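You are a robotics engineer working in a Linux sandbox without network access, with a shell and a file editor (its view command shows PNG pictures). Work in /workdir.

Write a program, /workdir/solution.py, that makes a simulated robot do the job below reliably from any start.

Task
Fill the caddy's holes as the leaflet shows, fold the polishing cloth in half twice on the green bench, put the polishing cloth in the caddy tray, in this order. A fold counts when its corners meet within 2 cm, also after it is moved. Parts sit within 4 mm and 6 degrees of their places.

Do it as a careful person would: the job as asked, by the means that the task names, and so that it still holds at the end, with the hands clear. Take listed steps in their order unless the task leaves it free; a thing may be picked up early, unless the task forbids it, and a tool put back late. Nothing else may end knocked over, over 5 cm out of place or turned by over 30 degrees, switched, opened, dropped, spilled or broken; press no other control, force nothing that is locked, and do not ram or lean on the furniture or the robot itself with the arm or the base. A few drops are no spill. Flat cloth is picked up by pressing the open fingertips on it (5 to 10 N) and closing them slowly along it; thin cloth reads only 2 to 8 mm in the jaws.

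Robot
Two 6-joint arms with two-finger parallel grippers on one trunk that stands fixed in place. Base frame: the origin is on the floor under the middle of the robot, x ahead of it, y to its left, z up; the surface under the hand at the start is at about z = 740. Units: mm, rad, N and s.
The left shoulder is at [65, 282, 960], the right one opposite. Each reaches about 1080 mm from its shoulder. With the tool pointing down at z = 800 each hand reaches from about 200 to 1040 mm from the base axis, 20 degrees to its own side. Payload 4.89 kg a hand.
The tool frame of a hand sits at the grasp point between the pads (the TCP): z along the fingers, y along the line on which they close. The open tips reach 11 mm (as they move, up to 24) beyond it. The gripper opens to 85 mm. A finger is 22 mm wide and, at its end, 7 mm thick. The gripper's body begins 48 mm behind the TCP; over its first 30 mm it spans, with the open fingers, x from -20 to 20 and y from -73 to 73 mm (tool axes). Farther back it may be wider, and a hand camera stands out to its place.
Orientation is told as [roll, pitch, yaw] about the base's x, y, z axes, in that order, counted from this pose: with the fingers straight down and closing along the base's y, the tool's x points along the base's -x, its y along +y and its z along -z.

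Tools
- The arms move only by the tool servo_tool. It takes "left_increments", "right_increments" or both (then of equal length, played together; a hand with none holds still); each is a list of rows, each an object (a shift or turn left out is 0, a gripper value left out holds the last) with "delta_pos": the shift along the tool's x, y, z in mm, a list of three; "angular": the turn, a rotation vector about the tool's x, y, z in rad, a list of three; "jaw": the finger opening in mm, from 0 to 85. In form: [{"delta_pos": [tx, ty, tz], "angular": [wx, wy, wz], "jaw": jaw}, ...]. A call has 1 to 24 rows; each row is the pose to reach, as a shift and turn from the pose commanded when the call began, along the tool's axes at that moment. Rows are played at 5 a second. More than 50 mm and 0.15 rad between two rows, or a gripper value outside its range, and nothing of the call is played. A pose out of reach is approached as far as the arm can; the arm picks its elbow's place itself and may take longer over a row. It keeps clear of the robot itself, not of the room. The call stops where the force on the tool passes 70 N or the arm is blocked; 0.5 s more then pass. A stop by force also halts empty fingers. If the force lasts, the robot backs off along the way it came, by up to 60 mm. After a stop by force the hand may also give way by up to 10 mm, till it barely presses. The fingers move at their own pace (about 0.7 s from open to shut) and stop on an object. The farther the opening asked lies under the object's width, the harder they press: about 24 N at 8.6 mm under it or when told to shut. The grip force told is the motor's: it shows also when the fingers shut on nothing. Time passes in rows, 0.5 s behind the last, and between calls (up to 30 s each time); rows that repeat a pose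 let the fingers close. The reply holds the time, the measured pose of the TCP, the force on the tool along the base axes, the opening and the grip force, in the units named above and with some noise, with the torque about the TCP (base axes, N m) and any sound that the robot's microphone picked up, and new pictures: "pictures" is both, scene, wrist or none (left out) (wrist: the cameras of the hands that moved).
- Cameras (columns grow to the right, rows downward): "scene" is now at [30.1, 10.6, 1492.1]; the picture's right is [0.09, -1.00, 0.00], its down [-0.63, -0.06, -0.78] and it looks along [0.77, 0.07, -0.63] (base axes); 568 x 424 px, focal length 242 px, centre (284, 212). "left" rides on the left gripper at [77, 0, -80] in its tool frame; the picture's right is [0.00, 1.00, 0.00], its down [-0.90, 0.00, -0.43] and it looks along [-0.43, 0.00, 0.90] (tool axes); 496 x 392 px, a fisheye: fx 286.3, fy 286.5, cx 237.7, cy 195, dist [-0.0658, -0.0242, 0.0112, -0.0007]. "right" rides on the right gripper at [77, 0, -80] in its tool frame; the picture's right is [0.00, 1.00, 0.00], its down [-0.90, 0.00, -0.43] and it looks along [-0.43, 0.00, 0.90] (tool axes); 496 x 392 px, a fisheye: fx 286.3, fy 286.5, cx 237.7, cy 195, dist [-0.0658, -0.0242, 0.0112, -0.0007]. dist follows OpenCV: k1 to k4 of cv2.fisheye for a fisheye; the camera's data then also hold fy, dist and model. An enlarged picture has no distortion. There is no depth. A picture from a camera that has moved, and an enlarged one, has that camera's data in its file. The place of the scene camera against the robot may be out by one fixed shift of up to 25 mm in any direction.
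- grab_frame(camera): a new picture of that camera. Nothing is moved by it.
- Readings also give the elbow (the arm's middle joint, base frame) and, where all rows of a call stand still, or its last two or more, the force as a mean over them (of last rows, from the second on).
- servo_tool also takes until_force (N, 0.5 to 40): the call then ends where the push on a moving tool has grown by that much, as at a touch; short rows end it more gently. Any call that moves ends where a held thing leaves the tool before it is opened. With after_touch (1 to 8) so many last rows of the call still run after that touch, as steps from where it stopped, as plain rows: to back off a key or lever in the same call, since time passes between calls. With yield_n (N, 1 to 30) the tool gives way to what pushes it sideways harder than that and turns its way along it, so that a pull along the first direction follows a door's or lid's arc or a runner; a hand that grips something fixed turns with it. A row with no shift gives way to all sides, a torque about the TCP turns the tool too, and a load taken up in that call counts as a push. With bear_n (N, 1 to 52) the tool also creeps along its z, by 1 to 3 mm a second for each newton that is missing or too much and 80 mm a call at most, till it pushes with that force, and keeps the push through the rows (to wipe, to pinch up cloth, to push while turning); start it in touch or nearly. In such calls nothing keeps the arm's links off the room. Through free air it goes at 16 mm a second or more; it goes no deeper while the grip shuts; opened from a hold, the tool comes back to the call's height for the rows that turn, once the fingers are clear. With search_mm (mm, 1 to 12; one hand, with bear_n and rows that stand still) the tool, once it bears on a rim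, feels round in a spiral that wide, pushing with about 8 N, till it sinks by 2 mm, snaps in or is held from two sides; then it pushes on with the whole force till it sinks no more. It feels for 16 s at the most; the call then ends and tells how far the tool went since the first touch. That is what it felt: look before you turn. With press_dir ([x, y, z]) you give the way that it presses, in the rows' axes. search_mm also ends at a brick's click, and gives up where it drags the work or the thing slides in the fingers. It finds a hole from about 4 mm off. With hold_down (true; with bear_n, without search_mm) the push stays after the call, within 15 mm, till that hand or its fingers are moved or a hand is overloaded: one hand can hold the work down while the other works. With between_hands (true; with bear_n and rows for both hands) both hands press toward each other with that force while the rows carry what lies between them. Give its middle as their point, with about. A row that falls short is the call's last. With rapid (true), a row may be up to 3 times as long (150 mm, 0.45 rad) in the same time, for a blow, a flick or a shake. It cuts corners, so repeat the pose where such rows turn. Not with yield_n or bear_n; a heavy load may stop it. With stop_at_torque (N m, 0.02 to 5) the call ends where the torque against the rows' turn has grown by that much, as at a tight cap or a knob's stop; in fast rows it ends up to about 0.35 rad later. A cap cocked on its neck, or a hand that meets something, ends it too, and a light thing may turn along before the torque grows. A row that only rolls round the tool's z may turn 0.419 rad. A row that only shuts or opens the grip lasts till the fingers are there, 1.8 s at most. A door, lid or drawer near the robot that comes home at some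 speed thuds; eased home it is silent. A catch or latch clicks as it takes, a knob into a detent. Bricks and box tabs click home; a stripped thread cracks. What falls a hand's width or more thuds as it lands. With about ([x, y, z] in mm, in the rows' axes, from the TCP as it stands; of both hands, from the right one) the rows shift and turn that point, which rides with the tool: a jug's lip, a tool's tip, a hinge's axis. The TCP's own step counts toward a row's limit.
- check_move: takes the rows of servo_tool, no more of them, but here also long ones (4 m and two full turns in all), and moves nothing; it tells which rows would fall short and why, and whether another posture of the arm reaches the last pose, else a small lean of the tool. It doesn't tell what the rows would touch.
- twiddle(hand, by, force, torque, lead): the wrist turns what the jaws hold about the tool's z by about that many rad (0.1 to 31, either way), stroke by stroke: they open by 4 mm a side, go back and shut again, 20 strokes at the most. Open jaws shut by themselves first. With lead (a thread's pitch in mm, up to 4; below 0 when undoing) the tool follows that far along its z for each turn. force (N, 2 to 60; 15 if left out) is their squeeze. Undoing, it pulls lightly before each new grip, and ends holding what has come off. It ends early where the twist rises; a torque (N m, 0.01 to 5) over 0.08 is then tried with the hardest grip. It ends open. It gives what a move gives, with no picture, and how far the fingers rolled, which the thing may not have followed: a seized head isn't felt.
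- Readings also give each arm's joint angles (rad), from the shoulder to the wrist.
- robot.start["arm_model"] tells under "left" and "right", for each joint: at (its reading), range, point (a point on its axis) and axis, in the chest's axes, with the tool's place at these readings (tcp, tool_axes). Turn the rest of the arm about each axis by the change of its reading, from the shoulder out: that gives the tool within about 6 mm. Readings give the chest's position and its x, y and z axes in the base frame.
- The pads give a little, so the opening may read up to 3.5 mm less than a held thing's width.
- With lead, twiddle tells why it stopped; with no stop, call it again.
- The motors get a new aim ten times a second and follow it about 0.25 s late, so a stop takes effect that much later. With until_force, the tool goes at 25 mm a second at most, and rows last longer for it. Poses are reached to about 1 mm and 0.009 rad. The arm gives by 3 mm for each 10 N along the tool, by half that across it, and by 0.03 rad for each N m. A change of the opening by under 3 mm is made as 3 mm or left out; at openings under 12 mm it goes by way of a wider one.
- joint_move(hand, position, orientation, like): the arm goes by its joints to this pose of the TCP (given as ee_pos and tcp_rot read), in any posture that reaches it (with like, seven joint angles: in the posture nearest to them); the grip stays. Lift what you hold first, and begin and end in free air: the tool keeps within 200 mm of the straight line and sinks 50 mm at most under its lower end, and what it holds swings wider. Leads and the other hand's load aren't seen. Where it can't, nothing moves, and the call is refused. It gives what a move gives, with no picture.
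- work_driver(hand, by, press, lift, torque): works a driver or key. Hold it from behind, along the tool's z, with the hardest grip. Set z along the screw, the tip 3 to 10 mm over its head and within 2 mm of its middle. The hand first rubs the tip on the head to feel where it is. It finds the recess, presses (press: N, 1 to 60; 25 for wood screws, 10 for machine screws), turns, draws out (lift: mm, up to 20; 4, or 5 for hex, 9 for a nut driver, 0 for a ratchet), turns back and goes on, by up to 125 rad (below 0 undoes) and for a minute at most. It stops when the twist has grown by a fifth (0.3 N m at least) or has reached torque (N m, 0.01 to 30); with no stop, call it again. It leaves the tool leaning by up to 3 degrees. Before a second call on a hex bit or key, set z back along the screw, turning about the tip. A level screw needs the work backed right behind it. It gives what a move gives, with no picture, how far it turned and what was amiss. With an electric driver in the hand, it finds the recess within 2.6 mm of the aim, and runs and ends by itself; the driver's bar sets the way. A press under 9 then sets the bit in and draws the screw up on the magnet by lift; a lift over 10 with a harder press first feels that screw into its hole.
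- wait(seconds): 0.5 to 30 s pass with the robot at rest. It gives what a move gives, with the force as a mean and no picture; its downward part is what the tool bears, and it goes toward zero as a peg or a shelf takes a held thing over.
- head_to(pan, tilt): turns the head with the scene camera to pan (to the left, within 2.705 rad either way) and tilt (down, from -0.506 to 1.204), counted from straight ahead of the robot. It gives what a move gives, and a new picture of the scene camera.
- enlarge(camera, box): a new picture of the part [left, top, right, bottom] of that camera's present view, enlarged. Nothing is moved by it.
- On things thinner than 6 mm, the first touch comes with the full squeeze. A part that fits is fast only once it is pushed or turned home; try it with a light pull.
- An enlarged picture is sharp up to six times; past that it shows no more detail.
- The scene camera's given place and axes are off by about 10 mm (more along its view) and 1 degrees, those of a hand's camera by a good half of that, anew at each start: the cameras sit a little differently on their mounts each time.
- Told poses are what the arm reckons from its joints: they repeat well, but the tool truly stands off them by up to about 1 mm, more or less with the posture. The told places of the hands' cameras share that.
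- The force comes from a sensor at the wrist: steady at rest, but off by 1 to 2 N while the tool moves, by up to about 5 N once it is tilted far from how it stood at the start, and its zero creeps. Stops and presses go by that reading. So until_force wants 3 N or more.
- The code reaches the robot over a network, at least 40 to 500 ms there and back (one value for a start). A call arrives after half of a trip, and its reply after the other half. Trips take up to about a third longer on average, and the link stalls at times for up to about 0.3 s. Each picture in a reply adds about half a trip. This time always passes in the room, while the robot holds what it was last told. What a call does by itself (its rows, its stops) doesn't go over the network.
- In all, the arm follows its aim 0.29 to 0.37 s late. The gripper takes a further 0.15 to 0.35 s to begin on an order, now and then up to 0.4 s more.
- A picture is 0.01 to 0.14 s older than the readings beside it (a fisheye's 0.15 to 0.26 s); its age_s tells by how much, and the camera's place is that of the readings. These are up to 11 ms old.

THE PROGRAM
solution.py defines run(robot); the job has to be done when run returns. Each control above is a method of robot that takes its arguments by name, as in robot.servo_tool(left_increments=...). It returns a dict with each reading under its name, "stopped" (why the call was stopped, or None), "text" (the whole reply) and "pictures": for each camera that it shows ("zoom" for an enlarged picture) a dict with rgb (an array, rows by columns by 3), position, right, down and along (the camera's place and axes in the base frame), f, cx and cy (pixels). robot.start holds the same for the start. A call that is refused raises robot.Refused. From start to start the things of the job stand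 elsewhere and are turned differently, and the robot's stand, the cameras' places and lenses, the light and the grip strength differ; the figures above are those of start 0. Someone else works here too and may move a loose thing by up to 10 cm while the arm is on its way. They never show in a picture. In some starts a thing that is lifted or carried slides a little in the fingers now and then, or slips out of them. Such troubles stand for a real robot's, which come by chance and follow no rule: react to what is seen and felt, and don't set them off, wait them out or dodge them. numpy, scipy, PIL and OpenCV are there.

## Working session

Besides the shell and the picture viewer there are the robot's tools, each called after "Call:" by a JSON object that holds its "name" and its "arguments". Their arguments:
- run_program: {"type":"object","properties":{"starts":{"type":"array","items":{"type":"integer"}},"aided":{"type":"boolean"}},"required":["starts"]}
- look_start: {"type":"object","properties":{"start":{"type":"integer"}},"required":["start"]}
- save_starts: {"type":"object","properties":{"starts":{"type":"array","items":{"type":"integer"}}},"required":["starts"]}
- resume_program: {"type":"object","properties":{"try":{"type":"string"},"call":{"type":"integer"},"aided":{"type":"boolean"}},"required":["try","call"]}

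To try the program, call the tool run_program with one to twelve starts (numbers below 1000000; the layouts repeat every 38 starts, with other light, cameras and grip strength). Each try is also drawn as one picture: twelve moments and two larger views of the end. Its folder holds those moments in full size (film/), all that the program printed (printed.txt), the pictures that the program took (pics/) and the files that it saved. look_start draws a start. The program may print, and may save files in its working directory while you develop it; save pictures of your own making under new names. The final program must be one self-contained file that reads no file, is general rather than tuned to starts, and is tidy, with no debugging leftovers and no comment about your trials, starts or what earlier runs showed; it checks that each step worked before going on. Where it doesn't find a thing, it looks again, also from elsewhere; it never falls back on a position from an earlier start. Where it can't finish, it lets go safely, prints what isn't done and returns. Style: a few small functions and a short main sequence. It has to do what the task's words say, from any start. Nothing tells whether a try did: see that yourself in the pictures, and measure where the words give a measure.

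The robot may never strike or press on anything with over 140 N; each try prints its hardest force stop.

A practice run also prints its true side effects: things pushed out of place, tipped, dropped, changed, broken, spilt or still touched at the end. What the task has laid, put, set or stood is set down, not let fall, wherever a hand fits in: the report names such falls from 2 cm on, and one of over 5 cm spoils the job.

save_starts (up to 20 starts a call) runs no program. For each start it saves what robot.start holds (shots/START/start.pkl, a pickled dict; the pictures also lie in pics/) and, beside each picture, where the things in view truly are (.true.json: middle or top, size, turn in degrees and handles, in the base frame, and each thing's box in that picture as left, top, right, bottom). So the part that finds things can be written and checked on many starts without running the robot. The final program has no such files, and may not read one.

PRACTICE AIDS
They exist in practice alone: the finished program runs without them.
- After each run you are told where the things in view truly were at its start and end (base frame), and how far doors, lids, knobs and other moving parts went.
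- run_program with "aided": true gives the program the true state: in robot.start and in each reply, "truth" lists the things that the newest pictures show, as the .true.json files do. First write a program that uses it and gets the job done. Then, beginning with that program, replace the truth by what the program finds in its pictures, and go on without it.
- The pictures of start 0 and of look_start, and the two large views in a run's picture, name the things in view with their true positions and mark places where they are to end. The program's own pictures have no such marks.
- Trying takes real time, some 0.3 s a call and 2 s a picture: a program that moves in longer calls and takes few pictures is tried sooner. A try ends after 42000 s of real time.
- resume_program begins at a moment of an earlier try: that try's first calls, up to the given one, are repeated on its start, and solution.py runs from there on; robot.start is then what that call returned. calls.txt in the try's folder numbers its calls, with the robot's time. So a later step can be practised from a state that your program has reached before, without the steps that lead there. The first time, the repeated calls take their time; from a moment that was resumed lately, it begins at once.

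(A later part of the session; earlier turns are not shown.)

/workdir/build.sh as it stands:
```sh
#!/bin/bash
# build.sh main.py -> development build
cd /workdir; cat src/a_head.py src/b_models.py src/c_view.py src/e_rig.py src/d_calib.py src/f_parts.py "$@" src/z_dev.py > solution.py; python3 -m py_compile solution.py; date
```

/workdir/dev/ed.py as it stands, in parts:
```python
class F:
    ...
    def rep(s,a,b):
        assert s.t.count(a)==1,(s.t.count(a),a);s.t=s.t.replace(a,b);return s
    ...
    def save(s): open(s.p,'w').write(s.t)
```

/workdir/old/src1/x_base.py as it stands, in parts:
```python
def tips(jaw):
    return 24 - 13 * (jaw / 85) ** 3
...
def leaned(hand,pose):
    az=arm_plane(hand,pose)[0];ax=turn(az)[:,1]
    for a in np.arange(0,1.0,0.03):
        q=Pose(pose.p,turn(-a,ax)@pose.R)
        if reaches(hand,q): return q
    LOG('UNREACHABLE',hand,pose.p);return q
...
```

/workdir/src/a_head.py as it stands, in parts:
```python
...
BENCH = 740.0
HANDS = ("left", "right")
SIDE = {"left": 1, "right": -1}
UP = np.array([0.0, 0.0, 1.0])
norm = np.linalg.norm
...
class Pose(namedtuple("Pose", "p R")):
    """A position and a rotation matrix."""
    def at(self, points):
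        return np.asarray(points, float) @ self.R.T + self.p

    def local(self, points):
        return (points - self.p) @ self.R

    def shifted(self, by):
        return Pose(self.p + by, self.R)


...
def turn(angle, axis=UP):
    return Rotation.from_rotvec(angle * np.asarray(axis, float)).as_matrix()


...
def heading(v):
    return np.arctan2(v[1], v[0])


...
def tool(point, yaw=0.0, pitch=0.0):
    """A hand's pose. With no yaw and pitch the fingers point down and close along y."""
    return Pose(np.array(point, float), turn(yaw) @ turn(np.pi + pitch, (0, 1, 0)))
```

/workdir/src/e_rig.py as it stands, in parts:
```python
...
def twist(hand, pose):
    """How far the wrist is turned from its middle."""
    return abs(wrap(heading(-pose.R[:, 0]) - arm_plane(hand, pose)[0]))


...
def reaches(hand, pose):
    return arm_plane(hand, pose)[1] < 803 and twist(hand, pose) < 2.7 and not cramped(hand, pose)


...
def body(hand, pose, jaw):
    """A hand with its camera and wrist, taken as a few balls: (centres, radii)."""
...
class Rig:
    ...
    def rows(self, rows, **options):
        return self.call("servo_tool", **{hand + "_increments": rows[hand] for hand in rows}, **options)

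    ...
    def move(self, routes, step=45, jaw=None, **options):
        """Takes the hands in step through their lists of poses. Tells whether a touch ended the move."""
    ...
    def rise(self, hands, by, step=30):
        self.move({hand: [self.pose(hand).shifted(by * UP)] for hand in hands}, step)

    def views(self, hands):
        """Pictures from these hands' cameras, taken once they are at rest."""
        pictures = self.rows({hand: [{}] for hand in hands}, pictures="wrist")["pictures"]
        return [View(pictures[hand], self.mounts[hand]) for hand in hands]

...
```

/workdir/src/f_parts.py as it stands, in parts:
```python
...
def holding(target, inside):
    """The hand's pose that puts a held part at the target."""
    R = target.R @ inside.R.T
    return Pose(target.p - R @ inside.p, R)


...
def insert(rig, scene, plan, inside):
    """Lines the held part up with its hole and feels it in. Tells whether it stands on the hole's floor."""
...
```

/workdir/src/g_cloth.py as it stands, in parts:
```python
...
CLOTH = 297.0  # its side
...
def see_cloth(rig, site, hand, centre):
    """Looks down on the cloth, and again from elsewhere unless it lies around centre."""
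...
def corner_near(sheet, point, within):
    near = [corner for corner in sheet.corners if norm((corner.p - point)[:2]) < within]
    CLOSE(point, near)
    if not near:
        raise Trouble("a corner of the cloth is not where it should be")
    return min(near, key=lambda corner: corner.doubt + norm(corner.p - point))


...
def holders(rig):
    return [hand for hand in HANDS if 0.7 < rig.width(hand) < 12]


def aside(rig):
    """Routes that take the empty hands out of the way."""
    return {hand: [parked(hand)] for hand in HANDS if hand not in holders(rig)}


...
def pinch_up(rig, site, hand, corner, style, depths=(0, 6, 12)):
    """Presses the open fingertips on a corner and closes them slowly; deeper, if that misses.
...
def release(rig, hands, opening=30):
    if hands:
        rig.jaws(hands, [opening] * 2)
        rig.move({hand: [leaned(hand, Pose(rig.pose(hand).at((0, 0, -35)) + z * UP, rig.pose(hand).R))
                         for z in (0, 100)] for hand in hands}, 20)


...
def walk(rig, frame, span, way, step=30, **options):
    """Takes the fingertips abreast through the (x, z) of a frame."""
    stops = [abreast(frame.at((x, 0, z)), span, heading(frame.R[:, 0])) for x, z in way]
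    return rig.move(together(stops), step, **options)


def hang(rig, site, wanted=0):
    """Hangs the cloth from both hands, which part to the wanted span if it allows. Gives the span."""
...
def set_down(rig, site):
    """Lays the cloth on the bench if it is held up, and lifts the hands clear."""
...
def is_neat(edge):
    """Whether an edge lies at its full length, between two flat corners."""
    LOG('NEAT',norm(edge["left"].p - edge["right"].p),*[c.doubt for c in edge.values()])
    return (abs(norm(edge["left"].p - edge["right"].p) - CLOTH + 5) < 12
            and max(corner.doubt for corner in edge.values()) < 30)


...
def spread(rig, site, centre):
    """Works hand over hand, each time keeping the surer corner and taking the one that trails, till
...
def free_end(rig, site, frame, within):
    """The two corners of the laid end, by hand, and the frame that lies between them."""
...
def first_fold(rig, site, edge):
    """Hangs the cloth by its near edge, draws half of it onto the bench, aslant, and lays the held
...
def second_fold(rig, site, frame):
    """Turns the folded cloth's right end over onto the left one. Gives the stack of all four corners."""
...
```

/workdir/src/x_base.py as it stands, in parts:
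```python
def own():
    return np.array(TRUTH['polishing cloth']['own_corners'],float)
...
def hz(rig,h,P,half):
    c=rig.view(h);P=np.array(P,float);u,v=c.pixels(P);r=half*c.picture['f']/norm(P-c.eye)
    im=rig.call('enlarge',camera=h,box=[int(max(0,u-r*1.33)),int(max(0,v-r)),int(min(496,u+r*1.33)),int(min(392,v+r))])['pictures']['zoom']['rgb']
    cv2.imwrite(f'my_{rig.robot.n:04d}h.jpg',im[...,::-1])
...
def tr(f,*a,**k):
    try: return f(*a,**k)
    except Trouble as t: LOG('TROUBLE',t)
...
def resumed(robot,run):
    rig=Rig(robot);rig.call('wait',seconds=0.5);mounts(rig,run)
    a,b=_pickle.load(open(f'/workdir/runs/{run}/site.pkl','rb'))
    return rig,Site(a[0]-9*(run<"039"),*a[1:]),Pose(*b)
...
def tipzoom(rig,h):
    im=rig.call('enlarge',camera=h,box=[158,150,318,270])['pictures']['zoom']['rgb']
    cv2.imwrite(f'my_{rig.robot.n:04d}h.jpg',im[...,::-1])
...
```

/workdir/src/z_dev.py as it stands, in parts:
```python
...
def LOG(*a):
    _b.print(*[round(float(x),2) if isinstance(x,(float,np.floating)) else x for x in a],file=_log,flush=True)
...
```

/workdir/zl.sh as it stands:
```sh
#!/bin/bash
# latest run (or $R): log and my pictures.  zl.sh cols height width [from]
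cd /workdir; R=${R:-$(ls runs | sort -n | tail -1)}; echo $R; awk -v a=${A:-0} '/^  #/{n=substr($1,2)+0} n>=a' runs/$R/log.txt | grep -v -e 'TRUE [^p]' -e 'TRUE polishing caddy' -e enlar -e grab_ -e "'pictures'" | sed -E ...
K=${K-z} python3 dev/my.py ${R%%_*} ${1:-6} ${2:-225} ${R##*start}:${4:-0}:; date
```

```bash
cd /workdir && sed -n '/^def arch/,/^# ----.*stowing/p' old/g_cloth_v12.py; cat dev/story.py; cat lg.sh zs.sh; ls runs | tail -30
```

```text
def arch(start, end):
    """The poses on which the fingertips carry an edge over a fold."""
    rotation = Rotation.from_matrix(end.R @ start.R.T).as_rotvec()
    way = end.at(TIP) - start.at(TIP)
    for share in np.linspace(0, 1, 13)[1:]:
        R = turn(share, rotation) @ start.R
        along, up = share / 2 + (1 - np.cos(np.pi * share)) / 4, 0.4 * np.sin(np.pi * share)
        yield Pose(start.at(TIP) + along * way + up * norm(way) * UP - R @ TIP, R)


def turned_over(rig, hand, target, along, height):
    """The hand's pose that lays what it holds upside down on the target, by a fold square to along."""
    here, mirror = rig.pose(hand), np.eye(3) - 2 * np.outer(along, along)
    tip = xyz(target + mirror @ (here.at(TIP) - here.at(rig.grips[hand].p)), BENCH + height)
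    R = mirror @ here.R * (1, -1, 1)
    return Pose(tip - R @ TIP, R)


def fold(rig, goals):
    rig.move({hand: [leaned(hand, pose) for pose in arch(rig.pose(hand), goals[hand])] for hand in HANDS}, 20)
    ZOOM(rig, np.mean([g.at(TIP) for g in goals.values()], 0), 130)


def see_folded(rig, site, hand, centre, length):
    sheet = see_cloth(rig, site, hand, centre)
    if not is_oblong(sheet, 0.5, length):
        raise Trouble("the cloth does not lie neatly folded")
    return sheet


def free_end(rig, site, frame, within):
    """The two corners of the laid end, by hand, and the frame that lies between them."""
    free = {hand: corner_in(view, site, frame.at((0, SIDE[hand] * CLOTH / 2, 0)), within)
            for hand, view in zip(HANDS, rig.views(HANDS))}
    LOG('FREE',*[frame.local(c.p) for c in free.values()])
    edge = free["left"].p - free["right"].p
    if abs(norm(edge) - CLOTH) > 20:
        raise Trouble("the cloth's free end does not lie flat")
    return free, Pose(xyz(free["right"].p + edge / 2, BENCH), turn(heading(edge) - np.pi / 2))


def first_fold(rig, site, edge):
    """Hangs the cloth by an edge, draws half of it onto the bench, aslant, and lays the held corners
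    on the free ones. Gives these."""
    for hand, corner in edge.items():
        pinch_up(rig, site, hand, corner, hem_pinch)
    span = hang(rig, site)
    frame = Pose(np.array([site.front + 105, site.right + 205, BENCH]), turn(-np.pi / 6))
    walk(rig, frame, span, ((-235, CLOTH), (-235, 200), (85, 200), (175, 125), (120, 115), (85, 80)), 25)
    ZOOM(rig, frame.at((60, 0, 20)), 150)
    frame = free_end(rig, site, frame, 60)[1]
    walk(rig, frame, span, [(62, 45)], 15)
    free = free_end(rig, site, frame, 25)[0]
    rig.move({hand: [leaned(hand, holding(Pose(free[hand].hems[hand].p + frame.R @ (-12, 0, z), frame.R), rig.grips[hand]))
                     for z in (25, 5)] for hand in HANDS}, 12)
    rig.rows({hand: [{}] * 6 + [{"jaw": jaw, "delta_pos": [0, -side * jaw / 2, 0]} for jaw in (12, 16, 20, 24, 28, 32, 32, 32)]
              for hand, side in SIDE.items()}, bear_n=5)
    rig.rise(HANDS, 90)
    ZOOM(rig, frame.at((60, 0, 0)), 130)
    return free


def second_fold(rig, site, ends):
    """Turns the folded cloth's right end over onto the left one. Gives the stack of all four corners."""
    length = ends["left"].p - ends["right"].p
    pair = Corner(ends["right"].p, unit(length + np.cross(length, UP)))
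    pair = slide_out(rig, site, "left", pair, pair.p + length / 2 + np.cross(length, UP) / 4, 0.26)
    clamp(rig, site, "left", pair)
    length = CLOTH * turn(np.pi / 4) @ pair.inward
    width = np.cross(length, UP) / 2
    sheet = see_folded(rig, site, "right", pair.p + (length + width) / 2, 1)
    crease, stack, beyond = (corner_near(sheet, pair.p + way, 60) for way in (width, length, length + width))
    pinch_up(rig, site, "right", crease, hem_pinch, (-14, -8, -2))
    along = unit(beyond.p - crease.p)
    fold(rig, {"left": turned_over(rig, "left", stack.p, along, 18),
               "right": turned_over(rig, "right", beyond.hems["left"].p + 2 * along, along, 16)})
    release(rig, ["right"])
    ZOOM(rig, stack.p + 100 * stack.inward, 110)
    release(rig, ["left"], 15)
    ZOOM(rig, stack.p + 100 * stack.inward, 110)
    return stack


# ---------------------------------------------------------------- stowing the cloth
# story.py RUN [starts]: the cloth's story in few words
import sys,glob,re,ast,numpy as np
def pairs(C):
    C=np.array(C,float);d=lambda i,j:np.linalg.norm(C[i]-C[j]);p=lambda i,j:np.linalg.norm((C[i]-C[j])[:2])
    m=max(d(i,j) for i in range(4) for j in range(i))
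    if m<70: return f'<{m:.0f}>'
    a=min([((0,1),(2,3)),((1,2),(0,3))],key=lambda q:d(*q[0])+d(*q[1]))
    a=sorted(a,key=lambda q:-C[q[0]][1])
    return '<'+' '.join(f'{d(i,j):.0f}' for i,j in a)+'>'
for f in sorted(glob.glob(f'/workdir/runs/{sys.argv[1]}_start*/log.txt'),key=lambda f:int(f.split('start')[1].split('/')[0])):
    st=f.split('start')[1].split('/')[0]
    if sys.argv[2:] and st not in sys.argv[2:]: continue
    out=[];C=None;n=0;free=0;wait=0
    for l in open(f):
        if m:=re.match(r'  #(\d+) ',l): n=int(m[1])
        if 'TRUE polishing cloth' in l: C=ast.literal_eval(l[l.index('[['):l.index(']]')+2])
        if l.startswith('SITE'): out.append(f'\n   SITE#{n}({l.split()[1][:3]},{float(l.split()[2]):.0f})')
        if l.startswith('SHEET'): out.append('s'+l.split()[1].lstrip('0'))
        w=l.split()
        if l.startswith('ENTER pinch_up'): style=w[3][0]
        if "'bear_n': 7" in l:
            h=re.search(r' ([LR])\d+ \[([^\]]*)\]',l);P=np.array(h[2].split(),float);wd=float(re.search(r' w([\d.]+)',l)[1])
            d=np.linalg.norm(np.array(C)[:,:2]-P[:2],axis=1) if C else np.array([99])
            out.append((h[1] if style=='h' else h[1].lower())+(str(d.argmin()) if d.min()<(60 if style=='h' else 24) else '?')+('x' if wd<0.7 else f'w{wd:.0f}' if wd>2.4 else ''))
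        if l.startswith('NEAT'): out.append('n({:.0f},{:.0f},{:.0f})'.format(*map(float,w[1:])))
        if l.startswith('FRONT'): out.append('c')
        if l.startswith('SPAN'): out.append('sp'+w[1][:3])
        if l.startswith('ENTER lay_by_one'): out.append('one')
        if l.startswith('ENTER first_fold'): out.append(f'F1#{n}')
        if l.startswith('EXIT') and w[1] in('first_fold','second_fold','stow','slide_out'): out.append({'fi':'fold1','se':'fold2','st':'stow','sl':'slide'}[w[1][:2]]+(pairs(C) if C else ''))
        if l.startswith('OBLONG'): out.append('ob('+','.join(x[1:] if x[0]=='0' else x for x in (w[1],w[2],w[4]))+')')
        if l.startswith('TRAY'): out.append('TRAY'+re.sub(r'np.float64|[() ]','',l[4:].strip())[:16])
        if l.startswith('STOWED'): out.append(f'STOWED#{n}:'+l.split()[1][:3])
        if l.startswith(('PRINT','CRASH','REFUSED')): out.append(f'[#{n} '+l.strip().replace('PRINT ','').replace('Trying again: ','')[:70]+']')
        if 'out of reach,' in l: out.append(f'(reach#{n})')
        if 'thud' in l: out.append(f'(thud#{n})')
    print(st+':',*out)
#!/bin/bash
# lg.sh run_start from to : compact log
awk -v a=$2 -v b=$3 '/^  #/{n=substr($1,2)+0} n>=a&&n<=b' /workdir/runs/$1/log.txt | grep -v -e 'TRUE [^p]' -e 'TRUE polishing caddy' -e enlar -e grab_ -e "'pictures'" -e ENTER -e EXIT | sed -E 's/      TRUE polishing cloth/   T/; s/servo t=[0-9.]+\/[0-9]+ //; s/([0-9]{2,})\.[0-9]+/\1/g; s/, /,/g; s/np.float64//g; /until|bear/!s/ F\[[^]]*\]//g; s/\[ *-?[01] +-?[01] +(-?[0-9]+)\]/a\1/g; s/ g[0-9]+//g; s/\]\] .*/]]/; s/\],\[/ | /g; s/\[\[|\]\]//g' | cut -c1-170 | uniq
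#!/bin/bash
# compact log + pictures
K=${K:-'[sz]'} /workdir/zl.sh ${1:-6} ${2:-210} 80 ${3:-0} | grep -v -e "until_f" -e CLOSE -e FRONT -e ENTER -e EXIT | awk '/^  #/{l=$0;next} {if(l)printf "%s",substr(l,3,22); l=""; print}' | sed -E 's/ +T / /; s/,7([0-9][0-9])\]/,\1]/g; s/\],\[/ | /g; s/\[\[|\]\]//g'
051_start0
052_start0
053_start0
054_start0
055_start0
056_start0
057_start0
058_start0
059_start0
060_start0
061_start18
061_start22
061_start24
061_start26
061_start28
061_start29
061_start30
061_start5
062_start0
063_start10
063_start12
063_start25
063_start31
063_start32
063_start33
063_start34
063_start35
063_start36
063_start37
064_start0
```

```bash
cd /workdir && python3 dev/story.py 061 | cut -c1-900; python3 dev/story.py 063 | cut -c1-900; ls dev; ls shots | head -3
```

```text
5: 
   SITE#101(526,-90) s.28 l0 one s.4 r2 s.41 r1x [#135 stopped in row 3 (right hand): the held thing left the tool; the comma] 
   SITE#139(526,-90) s.42 l1x l1 one s.45 r3 s.39 r2 sp255 s.91 L0 R3 s.88 ob(.93,1.0,.94) L1 R2 s.97 ob(1.0,1.0,.96) F1#228 L0 R3 fold1<12 10> slide<11 15> c [#265 stopped in row 2 (left hand): the held thing left the tool; the comman] [#267 Not done: the cloth does not lie folded in the tray]
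18: 
   SITE#102(531,23) s.15 l0 one s.41 r3 s.82 L1 R2 s.84 ob(.86,1.01,.96) L0w2 R3w8 s.87 ob(.92,1.0,.94) L1 R2 s.85 ob(.91,1.01,.92) L0w4 R3 s.87 ob(.93,1.0,.94) L1w4 R2w4 s.83 ob(.86,1.01,.96) L0 R3 s.87 ob(.92,1.0,.94) L1w5 R2w4 s.73 ob(.85,.92,.94) L0 R3 s.77 ob(.89,.91,.96) L1 R2 s.73 ob(.85,.91,.94) L0w3 R3 [#330 the cloth does not come to lie flat] 
   SITE#334(531,23) s.87 ob(.92,1.0,.95) L1w3 R2w2 s.85 ob(.9,1.02,.92) L0 [#364 a corner of the cloth is not where it should be] [#366 Not done: the cloth does not lie folded in the tray]
22: 
   SITE#102(531,-90) s.19 l2w30 l2 one s.28 r1x [#123 stopped in row 3 (right hand): the held thing left the tool; the comma] 
   SITE#127(531,-90) s.29 l1 one s.45 r? s.45 r2 sp254 s.65 r? sp254 s.52 l? s.33 r1w10 sp254 s.68 L3 R0 s.8 ob(.88,1.0,.91) L2w5 R1 s.97 ob(1.0,1.0,.97) F1#255 L3w5 R0w3 fold1<6 5> slide<7 7> c s.48 ob(.51,1.03,.92) R? fold2<18> s.25 ob(.5,.55,.92) slide<20> c TRAY2.8,315,0,0.55,1 stow<20> s.27 STOWED#342:86. ob(.51,.55,.94)
24: (thud#58) [#58 stopped in row 8 (left hand): the held thing left the tool; the comman] 
   SITE#118(526,-87) s.2 l2 one s.37 r0 s.46 r1x r1 s.78 L3w8 R0 s.89 ob(.91,1.02,.96) L2w4 R1 s.87 ob(.91,1.01,.95) L3 R0 s.86 ob(.94,1.0,.91) L2 R1 s.88 ob(.95,1.01,.92) L3 R0 s.86 ob(.9,1.01,.95) L2 R1 s.87 ob(.92,1.0,.94) L3 R0 s.87 ob(.95,1.01,.9) L2 R1w3 s.86 ob(.9,1.0,.95) L3 [#335 a corner of the cloth is not where it should be] 
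   SITE#339(526,-88) s.85 ob(.89,1.01,.94) L3 R0 s.87 ob(.91,1.0,.96) L2w4 R1w4 s.86 ob(.9,1.0,.96) L3 R0 s.87 ob(.91,1.0,.95) L2 R1 s.88 ob(.93,1.0,.95) L3 R0 s.87 ob(.92,1.0,.95) L2 R1w4 s.88 ob(.93,1.0,.94) L3 R0 s.88 ob(.94,1.0,.94) L2w4 R1w4 s.86 ob(.9,1.0,.96) L3 R0 s.86 ob(.9,1.01,.95) L2 R1 s.87 ob(.9,1.0,.96) L3 R0 s.86 ob(.92,1.0,.93) L2 R1 [#579 the cloth does not come to lie flat] [#581 Not done: the cloth does not lie folded in the tray]
26: 
   SITE#86(526,-90) s.19 l0w32 l0 one s.39 r?w4 s.42 r1x r1 sp254 s.5 l2 sp254 s.62 r3w36 r3w30 r3 sp255 s.75 L1 R0w3 s.84 ob(.92,1.0,.92) L2 R3 s.83 ob(.85,1.0,.97) L1 R0 s.87 ob(.91,1.02,.95) L2 R3 s.86 ob(.9,1.0,.96) L1 R0 s.85 ob(.93,1.0,.92) L2 R3 s.84 ob(.88,1.0,.95) L1 [#297 a corner of the cloth is not where it should be] 
   SITE#301(526,-90) s.81 ob(.86,1.01,.94) L1w6 R0 s.85 ob(.94,1.01,.89) L2 R3 s.85 ob(.9,1.01,.94) L1 [#351 a corner of the cloth is not where it should be] [#353 Not done: the cloth does not lie folded in the tray]
28: 
   SITE#101(526,-20) s.21 l0 one s.49 r? s.4 r1 sp254 s.6 l2 s.83 L3w5 R0 s.83 ob(.93,1.01,.88) L2w3 [#187 a corner of the cloth is not where it should be] 
   SITE#191(526,-20) s.81 ob(.99,.99,.82) L2 [#201 a corner of the cloth is not where it should be] [#203 Not done: the cloth does not lie folded in the tray]
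29: [#52 the beeswax jar is not where it was] 
   SITE#146(531,-90) s.27 l? one s.31 r2 s.36 l1 sp254 s.87 L0w7 R3 s.95 ob(1.0,1.0,.95) F1#210 L1 R2w4 fold1<12 8> slide<12 16> c s.48 ob(.5,1.03,.93) R?w4 fold2<28> s.27 ob(.53,.53,.93) slide<29> c TRAY3.8,315,0,0.4,12 stow<9 72> s.35 STOWED#297:151 [#297 the cloth does not lie within the tray] 
   SITE#301(531,-90) s.35 r3 one s.35 l1 sp254 s.39 r0w8 sp254 s.7 l3w4 s.82 L2 [#366 a corner of the cloth is not where it should be] [#368 Not done: the cloth does not lie folded in the tray]
30: [#73 stopped in row 8 (right hand): the held thing left the tool; the comma] 
   SITE#133(576,-44) s.2 l0 one s.45 r2 s.37 l1 s.81 L0 R3w4 s.95 ob(1.0,1.0,.95) F1#196 L1 R2 fold1<38 12> slide<38 22> c s.48 ob(.51,1.01,.93) R?w3 fold2<48> s.25 ob(.52,.52,.95) slide<47> c TRAY2.5,315,0,0.4,11 stow<49> s.26 STOWED#284:93. ob(.51,.53,.94)
10: 
   SITE#86(528,136) s.2 l2w29 l2 one s.27 one s.34 r0 s.41 r1w37 r1 sp254 s.77 L3 R0 s.94 n(294,19,25) F1#157 c c c c [#191 the fingers have missed the cloth] 
   SITE#196(528,136) s.74 l0 one s.34 r? s.69 L1 R2 s.82 n(291,0,36) L0 R3 s.85 n(293,20,2) F1#266 c c n(284,5,9) n(286,6,8) fold1<8 9> s.5 ob(.5,1.03,.96) slide<9 11> c s.49 ob(.51,1.03,.95) R? (reach#333) [#333 stopped in row 4 (right hand): the arm was blocked; the commanded pose] [#335 Not done: the cloth does not lie folded in the tray]
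12: 
   SITE#86(579,103) s.18 l2w32 l2 one s.38 r0w2 s.34 one s.31 one s.43 r0w2 s.45 l1 sp255 s.89 n(279,0,76) L2 R3w3 s.87 n(292,4,28) F1#174 c c c c [#208 the fingers have missed the cloth] 
   SITE#213(579,103) s.64 l2 one s.45 r0w6 s.42 l3 sp253 s.6 l2w31 l2 s.31 r1 s.88 n(294,13,17) F1#284 c [#300 a corner of the cloth is not where it should be] [#302 Not done: the cloth does not lie folded in the tray]
25: [#100 the hand met something on its way down to the beeswax jar] 
   SITE#176(578,-27) s.19 l0w32 l0 one s.37 r? s.36 l1 sp254 s.67 L0w3 R3w5 s.64 l1 one s.47 r3 s.38 r2 s.82 n(293,25,3) F1#282 c c c c [#315 the fingers have missed the cloth] 
   SITE#320(578,-27) s.73 l1 one s.46 r3 s.39 l0 sp254 s.81 n(296,12,7) F1#363 c c c c [#396 the fingers have missed the cloth] [#398 Not done: the cloth does not lie folded in the tray]
31: 
   SITE#118(627,-65) s.2 l0 one s.42 r? s.41 r1x r1 sp254 s.58 l?x l? sp254 s.6 r0 s.4 l1w3 s.71 L2 R3 s.94 n(293,1,22) F1#237 c c c c c [#279 the fingers have missed the cloth] 
   SITE#284(626,-65) s.76 l3x l3x l?x [#304 the fingers have missed the cloth] [#306 Not done: the cloth does not lie folded in the tray]
32: 
   SITE#104(527,-90) s.18 l0 one s.38 r? s.47 r1x r1 sp254 s.51 l2 sp254 s.77 L3 R0 s.84 n(295,11,35) L2 R1w3 s.82 n(290,11,3) F1#209 c c c c c [#251 the fingers have missed the cloth] 
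   SITE#256(529,-90) s.61 l? one s.52 r?x r?w4 s.47 r1 sp253 s.58 l0 s.81 n(245,84,11) L3 R2 s.78 L0 R1 s.93 n(282,71,12) L3w2 R2w3 s.85 n(285,0,32) L0 R1 s.85 n(285,51,4) L3w5 R2w3 s.86 n(292,0,31) L0w2 R1 s.86 n(285,51,8) L3w6 R2 s.86 n(287,0,30) F1#459 c c c c [#492 the fingers have missed the cloth] [#494 Not done: the cloth does not lie folded in the tray]
33: [#55 the beeswax jar is not in the jaws] 
   SITE#116(577,-46) s.21 l0 one s.51 r? s.46 r1 sp254 s.61 l2x l2 sp253 s.82 n(269,30,26) L3 R0w11 s.87 n(276,8,0) L2 R1x R1 s.71 L3 R0 s.78 L2 R1 s.75 L3 R0w4 s.75 L2 R1 s.75 L3 R0 s.79 L2 R1 [#345 the cloth does not come to lie flat] 
   SITE#350(577,-45) s.76 L3 R0 s.87 n(263,0,1) L2 R1 s.78 L3 R0 s.87 n(262,0,2) L2 R1 s.77 L3 R0 s.79 L2 R1 s.86 n(258,22,7) L3 R0 s.79 L2 R1 s.77 L3 R0 s.78 L2 R1 s.78 L3 R0 s.78 L2 R1 [#590 the cloth does not come to lie flat] [#592 Not done: the cloth does not lie folded in the tray]
34: [#85 the cork block is not where it was] 
   SITE#113(527,-90) s.18 l2 one s.4 r0 s.43 r3 s.92 n(292,7,3) F1#156 c c c c c [#198 the fingers have missed the cloth] 
   SITE#203(529,-90) s.76 l2 one s.55 r0w30 r0 s.36 r3x r1 sp255 s.45 l2 sp254 s.51 r0 s.37 l1 sp254 s.77 L2w3 R3w4 s.87 n(282,28,0) F1#316 c c c c [#349 the fingers have missed the cloth] [#351 Not done: the cloth does not lie folded in the tray]
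35: [#84 the cork block is not where it was] 
   SITE#126(526,-63) s.2 l2 one s.47 r0 s.43 r3 s.89 n(291,2,36) L1 R0 s.88 n(292,0,4) F1#189 c c n(285,8,0) n(286,7,0) fold1<12 17> s.5 ob(.51,1.03,.96) slide<14 23> c c s.49 ob(.51,1.03,.93) R? (reach#264) fold2<68> s.28 ob(.54,.64,.82) [#270 the cloth does not lie neatly folded] 
   SITE#275(526,-63) s.28 l? one s.22 s.22 r? sp208 s.28 l? sp254 s.35 s.35 r3 sp255 s.44 r0w36 r0 sp254 s.27 l3 sp254 s.83 n(287,28,7) F1#370 c c c c c [#412 the fingers have missed the cloth] [#414 Not done: the cloth does not lie folded in the tray]
36: [#77 stopped in row 5 (left hand): the held thing left the tool; the comman] [#91 the cork block is not in the jaws] 
   SITE#118(527,-90) s.22 l0w26 l0 one s.31 r2w32 r2 s.37 l1x l1 s.89 n(290,45,28) L0 R3 s.87 n(288,12,0) F1#189 c c n(284,9,3) n(285,3,4) fold1<7 18> s.5 ob(.51,1.03,.95) slide<8 20> c s.48 ob(.51,1.02,.92) R?x R?w6 fold2<32> s.27 ob(.54,.56,.88) [#269 the cloth does not lie neatly folded] 
   SITE#274(527,-90) s.27 l? one s.25 s.25 r? sp216 s.28 s.28 l0w11 sp255 s.36 s.36 r2w36 r2 sp255 s.42 r2 sp254 s.46 l3 sp255 s.64 l0 s.34 r1 s.81 n(292,16,0) F1#398 c c n(288,0,8) n(288,0,4) fold1<24 20> s.51 ob(.51,1.03,.97) slide<24 31> c s.49 ob(.51,1.03,.95) R?w6 fold2<34> s.26 ob(.5,.56,.94) slide<39> c TRAY3.6,135,0,0.55,2 stow<37> s.27 STOWED#498:91. ob(.52,.57,.92)
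37: 
   SITE#117(528,-90) s.18 l0w33 l0 one s.37 r3 sp255 s.81 n(287,35,17) L1 R2 s.86 n(290,32,1) L0 R3 s.88 n(294,19,9) F1#189 c c c c [#222 the fingers have missed the cloth] 
   SITE#227(531,-90) s.66 l0 one s.43 r2 s.35 l1 sp254 s.81 n(292,12,16) F1#270 c c c c [#303 the fingers have missed the cloth] [#305 Not done: the cloth does not lie folded in the tray]
cal.py
cfit.py
common.py
corn.py
ed.py
fix007.pkl
folds.py
inserts.py
layouts.py
meas.py
meas2.py
montage.py
my.py
over.py
pick.py
pinches.py
plans.py
prof.py
seat.py
show.py
story.py
t1.py
t_search.py
0
1
10
```

```bash
cd /workdir && for r in 051 052 053 054 055 056 057 058 059 060 062 064; do echo -n "$r: "; ls runs/${r}_start0/ | grep 'h.jpg' | tr '\n' ' '; echo; done; for f in runs/06[0-3]_start*/log.txt; do echo -n "$f: "; awk '/^ENTER (first_fold|second_fold|stow)/{s=$2} /^  #/{l=$0} /^EXIT clamp/{match(l,/ w[0-9.]+/); printf "%s%s ", substr(s,1,2), substr(l,RSTART,RLENGTH)}' $f; echo; done; cat dev/pick.py
```

```text
051: my_0021h.jpg 
052: my_0021h.jpg 
053: 
054: my_0008h.jpg my_0010h.jpg my_0012h.jpg my_0022h.jpg my_0024h.jpg my_0026h.jpg my_0036h.jpg my_0038h.jpg my_0040h.jpg my_0050h.jpg my_0052h.jpg my_0054h.jpg 
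055: my_0010h.jpg my_0017h.jpg 
056: my_0010h.jpg my_0017h.jpg my_0021h.jpg my_0036h.jpg my_0043h.jpg my_0046h.jpg my_0061h.jpg my_0068h.jpg 
057: 
058: 
059: 
060: 
062: 
064: my_0016h.jpg my_0029h.jpg my_0040h.jpg my_0053h.jpg my_0072h.jpg my_0085h.jpg my_0104h.jpg my_0117h.jpg my_0128h.jpg my_0139h.jpg 
runs/060_start0/log.txt: 
runs/061_start18/log.txt: 
runs/061_start22/log.txt: se w2.0 st w4.0 
runs/061_start24/log.txt: 
runs/061_start26/log.txt: 
runs/061_start28/log.txt: 
runs/061_start29/log.txt: se w9.6 st w2.1 
runs/061_start30/log.txt: se w2.0 st w3.6 
runs/061_start5/log.txt: 
runs/062_start0/log.txt: fi w1.7 fi w1.7 se w2.3 st w2.3 
runs/063_start10/log.txt: fi w1.6 fi w1.6 se w2.6 
runs/063_start12/log.txt: fi w1.5 
runs/063_start25/log.txt: 
runs/063_start31/log.txt: fi w1.9 
runs/063_start32/log.txt: fi w1.6 
runs/063_start33/log.txt: 
runs/063_start34/log.txt: fi w1.7 
runs/063_start35/log.txt: fi w1.6 fi w2.4 se w2.4 fi w2.8 
runs/063_start36/log.txt: fi w2.1 fi w2.1 se w2.3 fi w1.7 fi w1.7 se w2.3 st w6.1 
runs/063_start37/log.txt: 
# pick.py run cols height start:lo-hi ... : montage of my pictures whose call numbers lie in the ranges
import sys,glob,cv2,numpy as np,os
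run,cols,H=sys.argv[1],int(sys.argv[2]),int(sys.argv[3]);W=H*4//3;rows=[]
for a in sys.argv[4:]:
    s,r=a.split(':');lo,hi=map(int,r.split('-'));ims=[]
    for f in sorted(glob.glob(f'/workdir/runs/{run}_start{s}/my_*{os.environ.get("K","")}.jpg')):
        n=int(f.split('my_')[1][:4])
        if lo<=n<=hi:
            im=cv2.resize(cv2.imread(f),(W,H),interpolation=cv2.INTER_AREA);cv2.putText(im,f'{s}#{n}',(3,14),0,0.5,(255,255,255),1);ims.append(im)
    if not os.environ.get('PACK'): ims+=[np.zeros((H,W,3),np.uint8)]*(-len(ims)%cols)
    rows+=ims
rows+=[np.zeros((H,W,3),np.uint8)]*(-len(rows)%cols)
cv2.imwrite('/workdir/view/a.png',np.vstack([np.hstack(rows[i:i+cols]) for i in range(0,len(rows),cols)]))
```

```bash
cd /workdir && cp src/g_cloth.py old/g_cloth_v13.py && cat > src/x3.py <<'EOF'
RUN='050_start0'
def peer(rig,hand,P,yaw,elev,dist,half=35):
    # camera at elevation elev over P, looking along yaw
    d=turn(yaw)@(np.cos(elev),0,-np.sin(elev));eye=P-dist*d
    best=None
    for ty in np.arange(-3,3,0.1):
        for pitch in np.arange(-1.2,1.2,0.1):
            R=tool(P,ty,pitch).R;pose=Pose(eye-R@(77,0,-80),R)
            c,r=body(hand,pose,85)
            if not reaches(hand,pose) or (c[:,2]-r).min()<BENCH+14: continue
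            l=d@R;ax=l@(-0.43,0,0.9)
            if l@(-0.9,0,-0.43)>0.15 or ax<0.82: continue
            cost=twist(hand,pose)+abs(pitch)+3*(1-ax)
            if best is None or cost<best[0]: best=cost,pose,ty,pitch
    LOG('PEER',hand,elev,dist,best and best[2:])
    if best:
        pose=best[1]
        rig.move({hand:[leaned(hand,rig.pose(hand).shifted(60*UP)),leaned(hand,pose.shifted(80*UP)),pose]},jaw=85)
        hz(rig,hand,P,half)
def run(robot):
    rig,site,caddy=resumed(robot,RUN)
    rig.move(aside(rig))
    C=own();k=C[:,1].argmax();P=C[k];LOG(C)
    sheet=see_cloth(rig,site,'left',C.mean(0)+(70,0,0))
    c=corner_near(sheet,P,30);P=c.p+12*c.inward
    for yaw,elev,dist in ((0,1.5,130),(0,0.9,150),(0,0.55,180),(0,0.35,200),(np.pi,0.9,150),(np.pi,0.55,200),(1.5,0.6,200),(-1.5,0.6,200)):
        tr(peer,rig,'left',P,heading(c.inward)+yaw,elev,dist)
EOF
./build.sh src/g_cloth.py src/x_base.py src/x3.py
```

```text
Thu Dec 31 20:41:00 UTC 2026
```

Call:
{"name": "resume_program", "arguments": {"try": "050_start0", "call": 191, "aided": true}}

```text
start 0: the program ran to its end; ended at 486 s after 28 calls; force stops 0; side effects: none; picture: runs/065_start0/film.png
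truly, at the start (base frame, mm): polishing caddy middle [767.0, -276.0, 754.0], turned -172.0 degrees; shellac bottle middle [718.0, -39.0, 798.0], turned -84.0 degrees; oil dropper middle [851.0, 420.0, 791.0], turned -8.0 degrees; beeswax jar middle [902.0, 326.0, 767.0], turned -168.0 degrees; cork block middle [847.0, 226.0, 762.0], turned -57.0 degrees; polishing cloth middle [637.0, 325.0, 760.0], its own corners [[568.0, 421.0, 741.0], [669.0, 353.0, 741.0], [614.0, 224.0, 741.0], [697.0, 249.0, 746.0]], 18% lying open; green bench top [878.0, 80.0, 740.0], turned -90.0 degrees; caddy tray top [761.0, -238.0, 746.0], turned -172.0 degrees
truly, at the end (base frame, mm): polishing caddy middle [767.0, -276.0, 754.0], turned -172.0 degrees; shellac bottle middle [860.0, -374.0, 804.0], turned -106.0 degrees; oil dropper middle [813.0, -380.0, 797.0], turned -79.0 degrees; beeswax jar middle [757.0, -387.0, 773.0], turned 140.0 degrees; cork block middle [699.0, -395.0, 768.0], turned -172.0 degrees; polishing cloth middle [630.0, 107.0, 742.0], its own corners [[637.0, 270.0, 748.0], [637.0, 263.0, 746.0], [497.0, 15.0, 739.0], [502.0, 15.0, 734.0]], 50% lying open; green bench top [878.0, 80.0, 740.0], turned -90.0 degrees; caddy tray top [761.0, -238.0, 746.0], turned -172.0 degrees; leaflet middle [1034.0, 7.0, 873.0], turned -96.0 degrees
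real 49
```

```bash
cd /workdir && grep -e PEER -e TROUB -e CRASH runs/065_start0/log.txt | cut -c1-120; K='h' python3 dev/pick.py 065 4 300 0:0-100
```

```text
PEER left 1.5 130 (np.float64(2.6645352591003757e-15), np.float64(0.1000000000000012))
PEER left 0.9 150 (np.float64(-0.2999999999999976), np.float64(1.1102230246251565e-15))
PEER left 0.55 180 (np.float64(-0.699999999999998), np.float64(-0.29999999999999916))
PEER left 0.35 200 (np.float64(-0.8999999999999981), np.float64(-0.5999999999999994))
PEER left 0.9 150 (np.float64(0.7000000000000033), np.float64(1.1102230246251565e-15))
PEER left 0.55 200 (np.float64(1.1000000000000032), np.float64(-0.29999999999999916))
PEER left 0.6 200 (np.float64(-0.09999999999999742), np.float64(-0.39999999999999925))
PEER left 0.6 200 (np.float64(-2.1999999999999993), np.float64(-0.29999999999999916))
```

View /workdir/view/a.png

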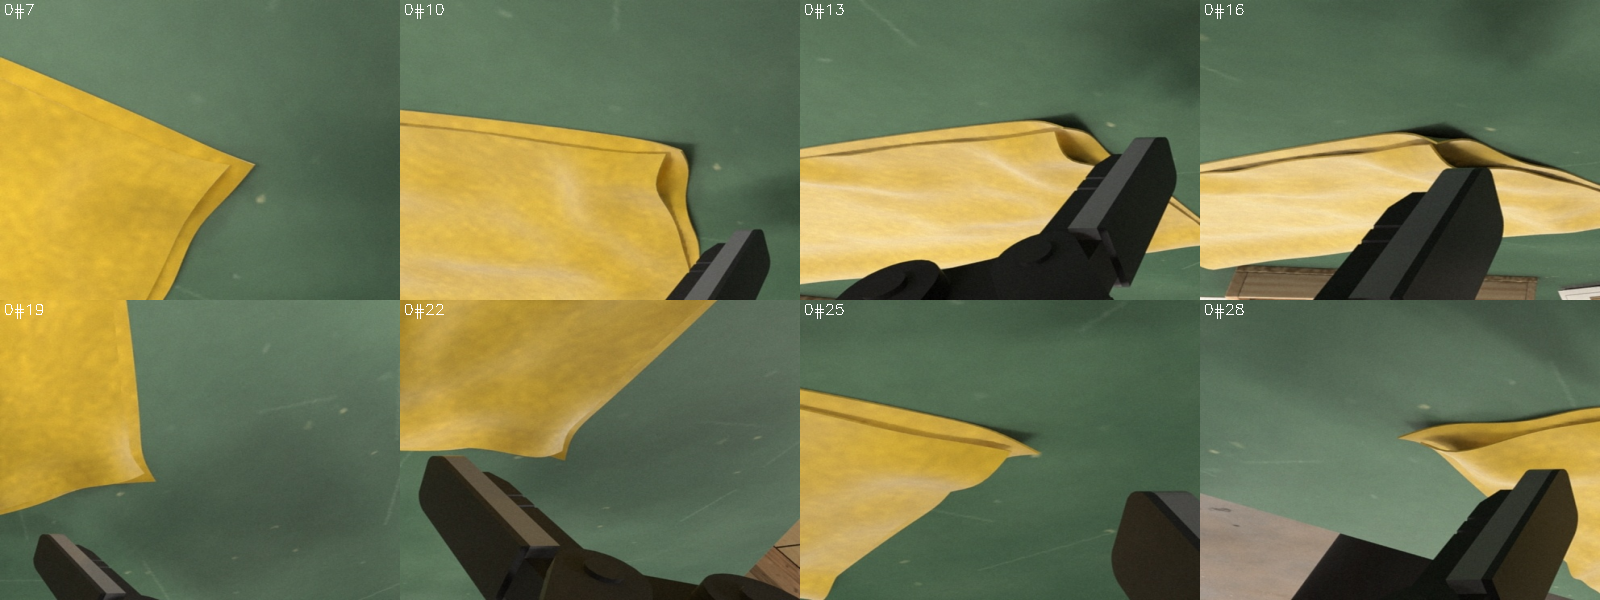

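```bash
cd /workdir && cat dev/ed.py && python3 - <<'EOF'
import sys;sys.path.insert(0,'dev');from ed import F
F('g_cloth.py').span('def first_fold(','def second_fold(','''def first_fold(rig, site, edge):
    """Hangs the cloth by an edge, draws half of it onto the bench, aslant, and lays the held corners
    on the free ones. Gives the frame between these."""
    for hand, corner in edge.items():
        pinch_up(rig, site, hand, corner, hem_pinch)
    span = hang(rig, site)
    frame = Pose(np.array([site.front + 105, site.right + 205, BENCH]), turn(-np.pi / 6))
    walk(rig, frame, span, ((-235, CLOTH), (-235, 200), (85, 200), (175, 125), (120, 115), (85, 80)), 25)
    frame = free_end(rig, site, frame, 60)[1]
    walk(rig, frame, span, [(62, 45)], 15)
    free, frame = free_end(rig, site, frame, 25)
    land(rig, free, frame)
    return frame


def land(rig, free, frame):
    rig.move({hand: [leaned(hand, holding(Pose(free[hand].hems[hand].p + frame.R @ (-17, 0, z), frame.R), rig.grips[hand]))
                     for z in (25, 5)] for hand in HANDS}, 12)
    rig.rows({hand: [{}] * 6 + [{"jaw": jaw, "delta_pos": [0, -side * jaw / 2, 0]} for jaw in (12, 16, 20, 24, 28, 32, 32, 32)]
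              for hand, side in SIDE.items()}, bear_n=5)
    rig.rise(HANDS, 90)


''').rep('''    return (abs(norm(edge["left"].p - edge["right"].p) - CLOTH + 5) < 12
            and max(corner.doubt for corner in edge.values()) < 30)''','''    return (abs(norm(edge["left"].p - edge["right"].p) - CLOTH) < 15
            and max(corner.doubt for corner in edge.values()) < 40)''').save()
EOF
cat > src/x4.py <<'EOF'
RUN='050_start0'
V={}
def land(rig, free, frame):
    over,kind=V['over'],V['kind']
    def go(zs): rig.move({hand: [leaned(hand, holding(Pose(free[hand].hems[hand].p + frame.R @ (-over, 0, z), frame.R), rig.grips[hand])) for z in zs] for hand in HANDS}, 12)
    def say(t):
        rig.views(['left']);L=frame.local(own());LOG('AT',t,*[str(L[k].round().astype(int)) for k in V['order']])
    C=own();top=np.argsort(-C[:,2])[:2];bot=np.argsort(-C[:,2])[2:]
    V['order']=[max(top,key=lambda k:C[k,1]),max(bot,key=lambda k:C[k,1]),min(top,key=lambda k:C[k,1]),min(bot,key=lambda k:C[k,1])]
    if kind=='rev':
        go((25,5));say('down');tipzoom(rig,'left')
        rig.rows({hand: [{}] * 6 + [{"jaw": jaw, "delta_pos": [0, -side * jaw / 2, 0]} for jaw in (12, 16, 20, 24, 28, 32, 32, 32)]
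              for hand, side in SIDE.items()}, bear_n=5)
    else:
        go((25,8));say('down');tipzoom(rig,'left')
        rig.rows({hand: [{"jaw": jaw, "delta_pos": [0, -side * (jaw / 2+d), tips(0)-tips(jaw)]} for jaw,d in [(j,0) for j in (12, 20, 28, 36, 44, 44, 44)]+[(44,d) for d in range(6,50,6)]]
              for hand, side in SIDE.items()})
    tipzoom(rig,'left')
    rig.rise(HANDS, 90);say('end ')
    C=own();o=V['order'];LOG('RESULT',HEM,over,kind,(C[o[0]]-C[o[1]])@frame.R,(C[o[2]]-C[o[3]])@frame.R)
    for h,k in zip(HANDS,o[1::2]): hz(rig,h,C[k],45)
def cycle(rig,site,edge,variants):
    global HEM
    for hem,over,kind in variants:
        HEM=hem;V.update(over=over,kind=kind)
        try:
            if edge is None: edge=spread(rig,site,own().mean(0))
            else:
                sheet=see_cloth(rig,site,'left',edge.at((75,0,0)))
                edge={h:corner_near(sheet,edge.at((-15,s*CLOTH/2,0)),50) for h,s in SIDE.items()}
            edge=first_fold(rig,site,edge)
        except Trouble as t:
            LOG('TROUBLE',t);set_down(rig,site);edge=None
def run(robot):
    rig,site,caddy=resumed(robot,RUN)
    release(rig,holders(rig))
    cycle(rig,site,None,[(12,17,'rev'),(12,5,'wipe'),(12,17,'rev'),(12,5,'wipe'),(20,17,'rev')])
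EOF
./build.sh src/g_cloth.py src/x_base.py src/x4.py
```

```text
class F:
    def __init__(s,p): s.p='/workdir/src/'+p;s.t=open(s.p).read()
    def rep(s,a,b):
        assert s.t.count(a)==1,(s.t.count(a),a);s.t=s.t.replace(a,b);return s
    def span(s,a,b,new):
        i=s.t.index(a);j=s.t.index(b,i) if b else len(s.t);s.t=s.t[:i]+new+s.t[j:];return s
    def save(s): open(s.p,'w').write(s.t)
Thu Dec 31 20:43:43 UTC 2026
```

Call:
{"name": "resume_program", "arguments": {"try": "050_start0", "call": 161, "aided": true}}

```text
start 0: the program ran to its end; ended at 944 s after 249 calls; force stops 0; side effects: none; picture: runs/066_start0/film.png
truly, at the start (base frame, mm): polishing caddy middle [767.0, -276.0, 754.0], turned -172.0 degrees; shellac bottle middle [718.0, -39.0, 798.0], turned -84.0 degrees; oil dropper middle [851.0, 420.0, 791.0], turned -8.0 degrees; beeswax jar middle [902.0, 326.0, 767.0], turned -168.0 degrees; cork block middle [847.0, 226.0, 762.0], turned -57.0 degrees; polishing cloth middle [637.0, 325.0, 760.0], its own corners [[568.0, 421.0, 741.0], [669.0, 353.0, 741.0], [614.0, 224.0, 741.0], [697.0, 249.0, 746.0]], 18% lying open; green bench top [878.0, 80.0, 740.0], turned -90.0 degrees; caddy tray top [761.0, -238.0, 746.0], turned -172.0 degrees
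truly, at the end (base frame, mm): polishing caddy middle [767.0, -276.0, 754.0], turned -172.0 degrees; oil dropper middle [813.0, -380.0, 797.0], turned -79.0 degrees; beeswax jar middle [757.0, -387.0, 773.0], turned 140.0 degrees; cork block middle [699.0, -395.0, 768.0], turned -172.0 degrees; polishing cloth middle [680.0, 130.0, 743.0], its own corners [[683.0, 286.0, 745.0], [561.0, 22.0, 741.0], [559.0, 34.0, 741.0], [676.0, 284.0, 747.0]], 50% lying open; green bench top [878.0, 80.0, 740.0], turned -90.0 degrees; caddy tray top [761.0, -238.0, 746.0], turned -172.0 degrees; leaflet middle [1034.0, 7.0, 873.0], turned -96.0 degrees
real 1853
```

```bash
cd /workdir && grep -e '^AT' -e RESULT -e TROUB -e CRASH runs/066_start0/log.txt | cut -c1-120; python3 dev/story.py 066; K='h' python3 dev/pick.py 066 8 150 0:0-300
```

```text
TROUBLE the cloth's free end does not lie flat
AT down [ 21 139   8] [  3 143   1] [  20 -138    2] [ -10 -145    1]
AT end  [-34 138   8] [-29 144   1] [   1 -128    2] [ -12 -144    1]
RESULT 12 5 wipe [-4.7 -6.   7. ] [12.9 16.1  1. ]
TROUBLE a corner of the cloth is not where it should be
TROUBLE stopped in row 6 (right hand): the held thing left the tool; the commanded pose is now the measured one
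AT down [  1 137   8] [ -4 143   9] [  16 -138    6] [  -6 -147    1]
AT end  [-16 141   7] [-10 146   5] [ -10 -135    1] [  -3 -145    1]
RESULT 20 17 rev [-5.4 -4.9  2. ] [-7.1  9.9  0. ]
0: s.85 n(290,28,10) F1#5 L1 R2 n(282,2,30) s.84 n(292,5,20) F1#31 L0 R3 n(284,13,10) n(286,10,6) fold1<10 21> s.49 F1#63 L1 R3w8 s.52 l1x l1 one s.48 r3w28 r3 s.48 l2 sp255 s.91 n(294,2,16) F1#136 L1 R0w4 one s.42 l?w3 one s.25 s.25 r?w9 sp254 s.39 r1w37 r1 s.54 l0 s.88 n(286,27,2) F1#219 L3w3 R2 n(289,1,13) n(288,1,14) fold1<8 12>
```

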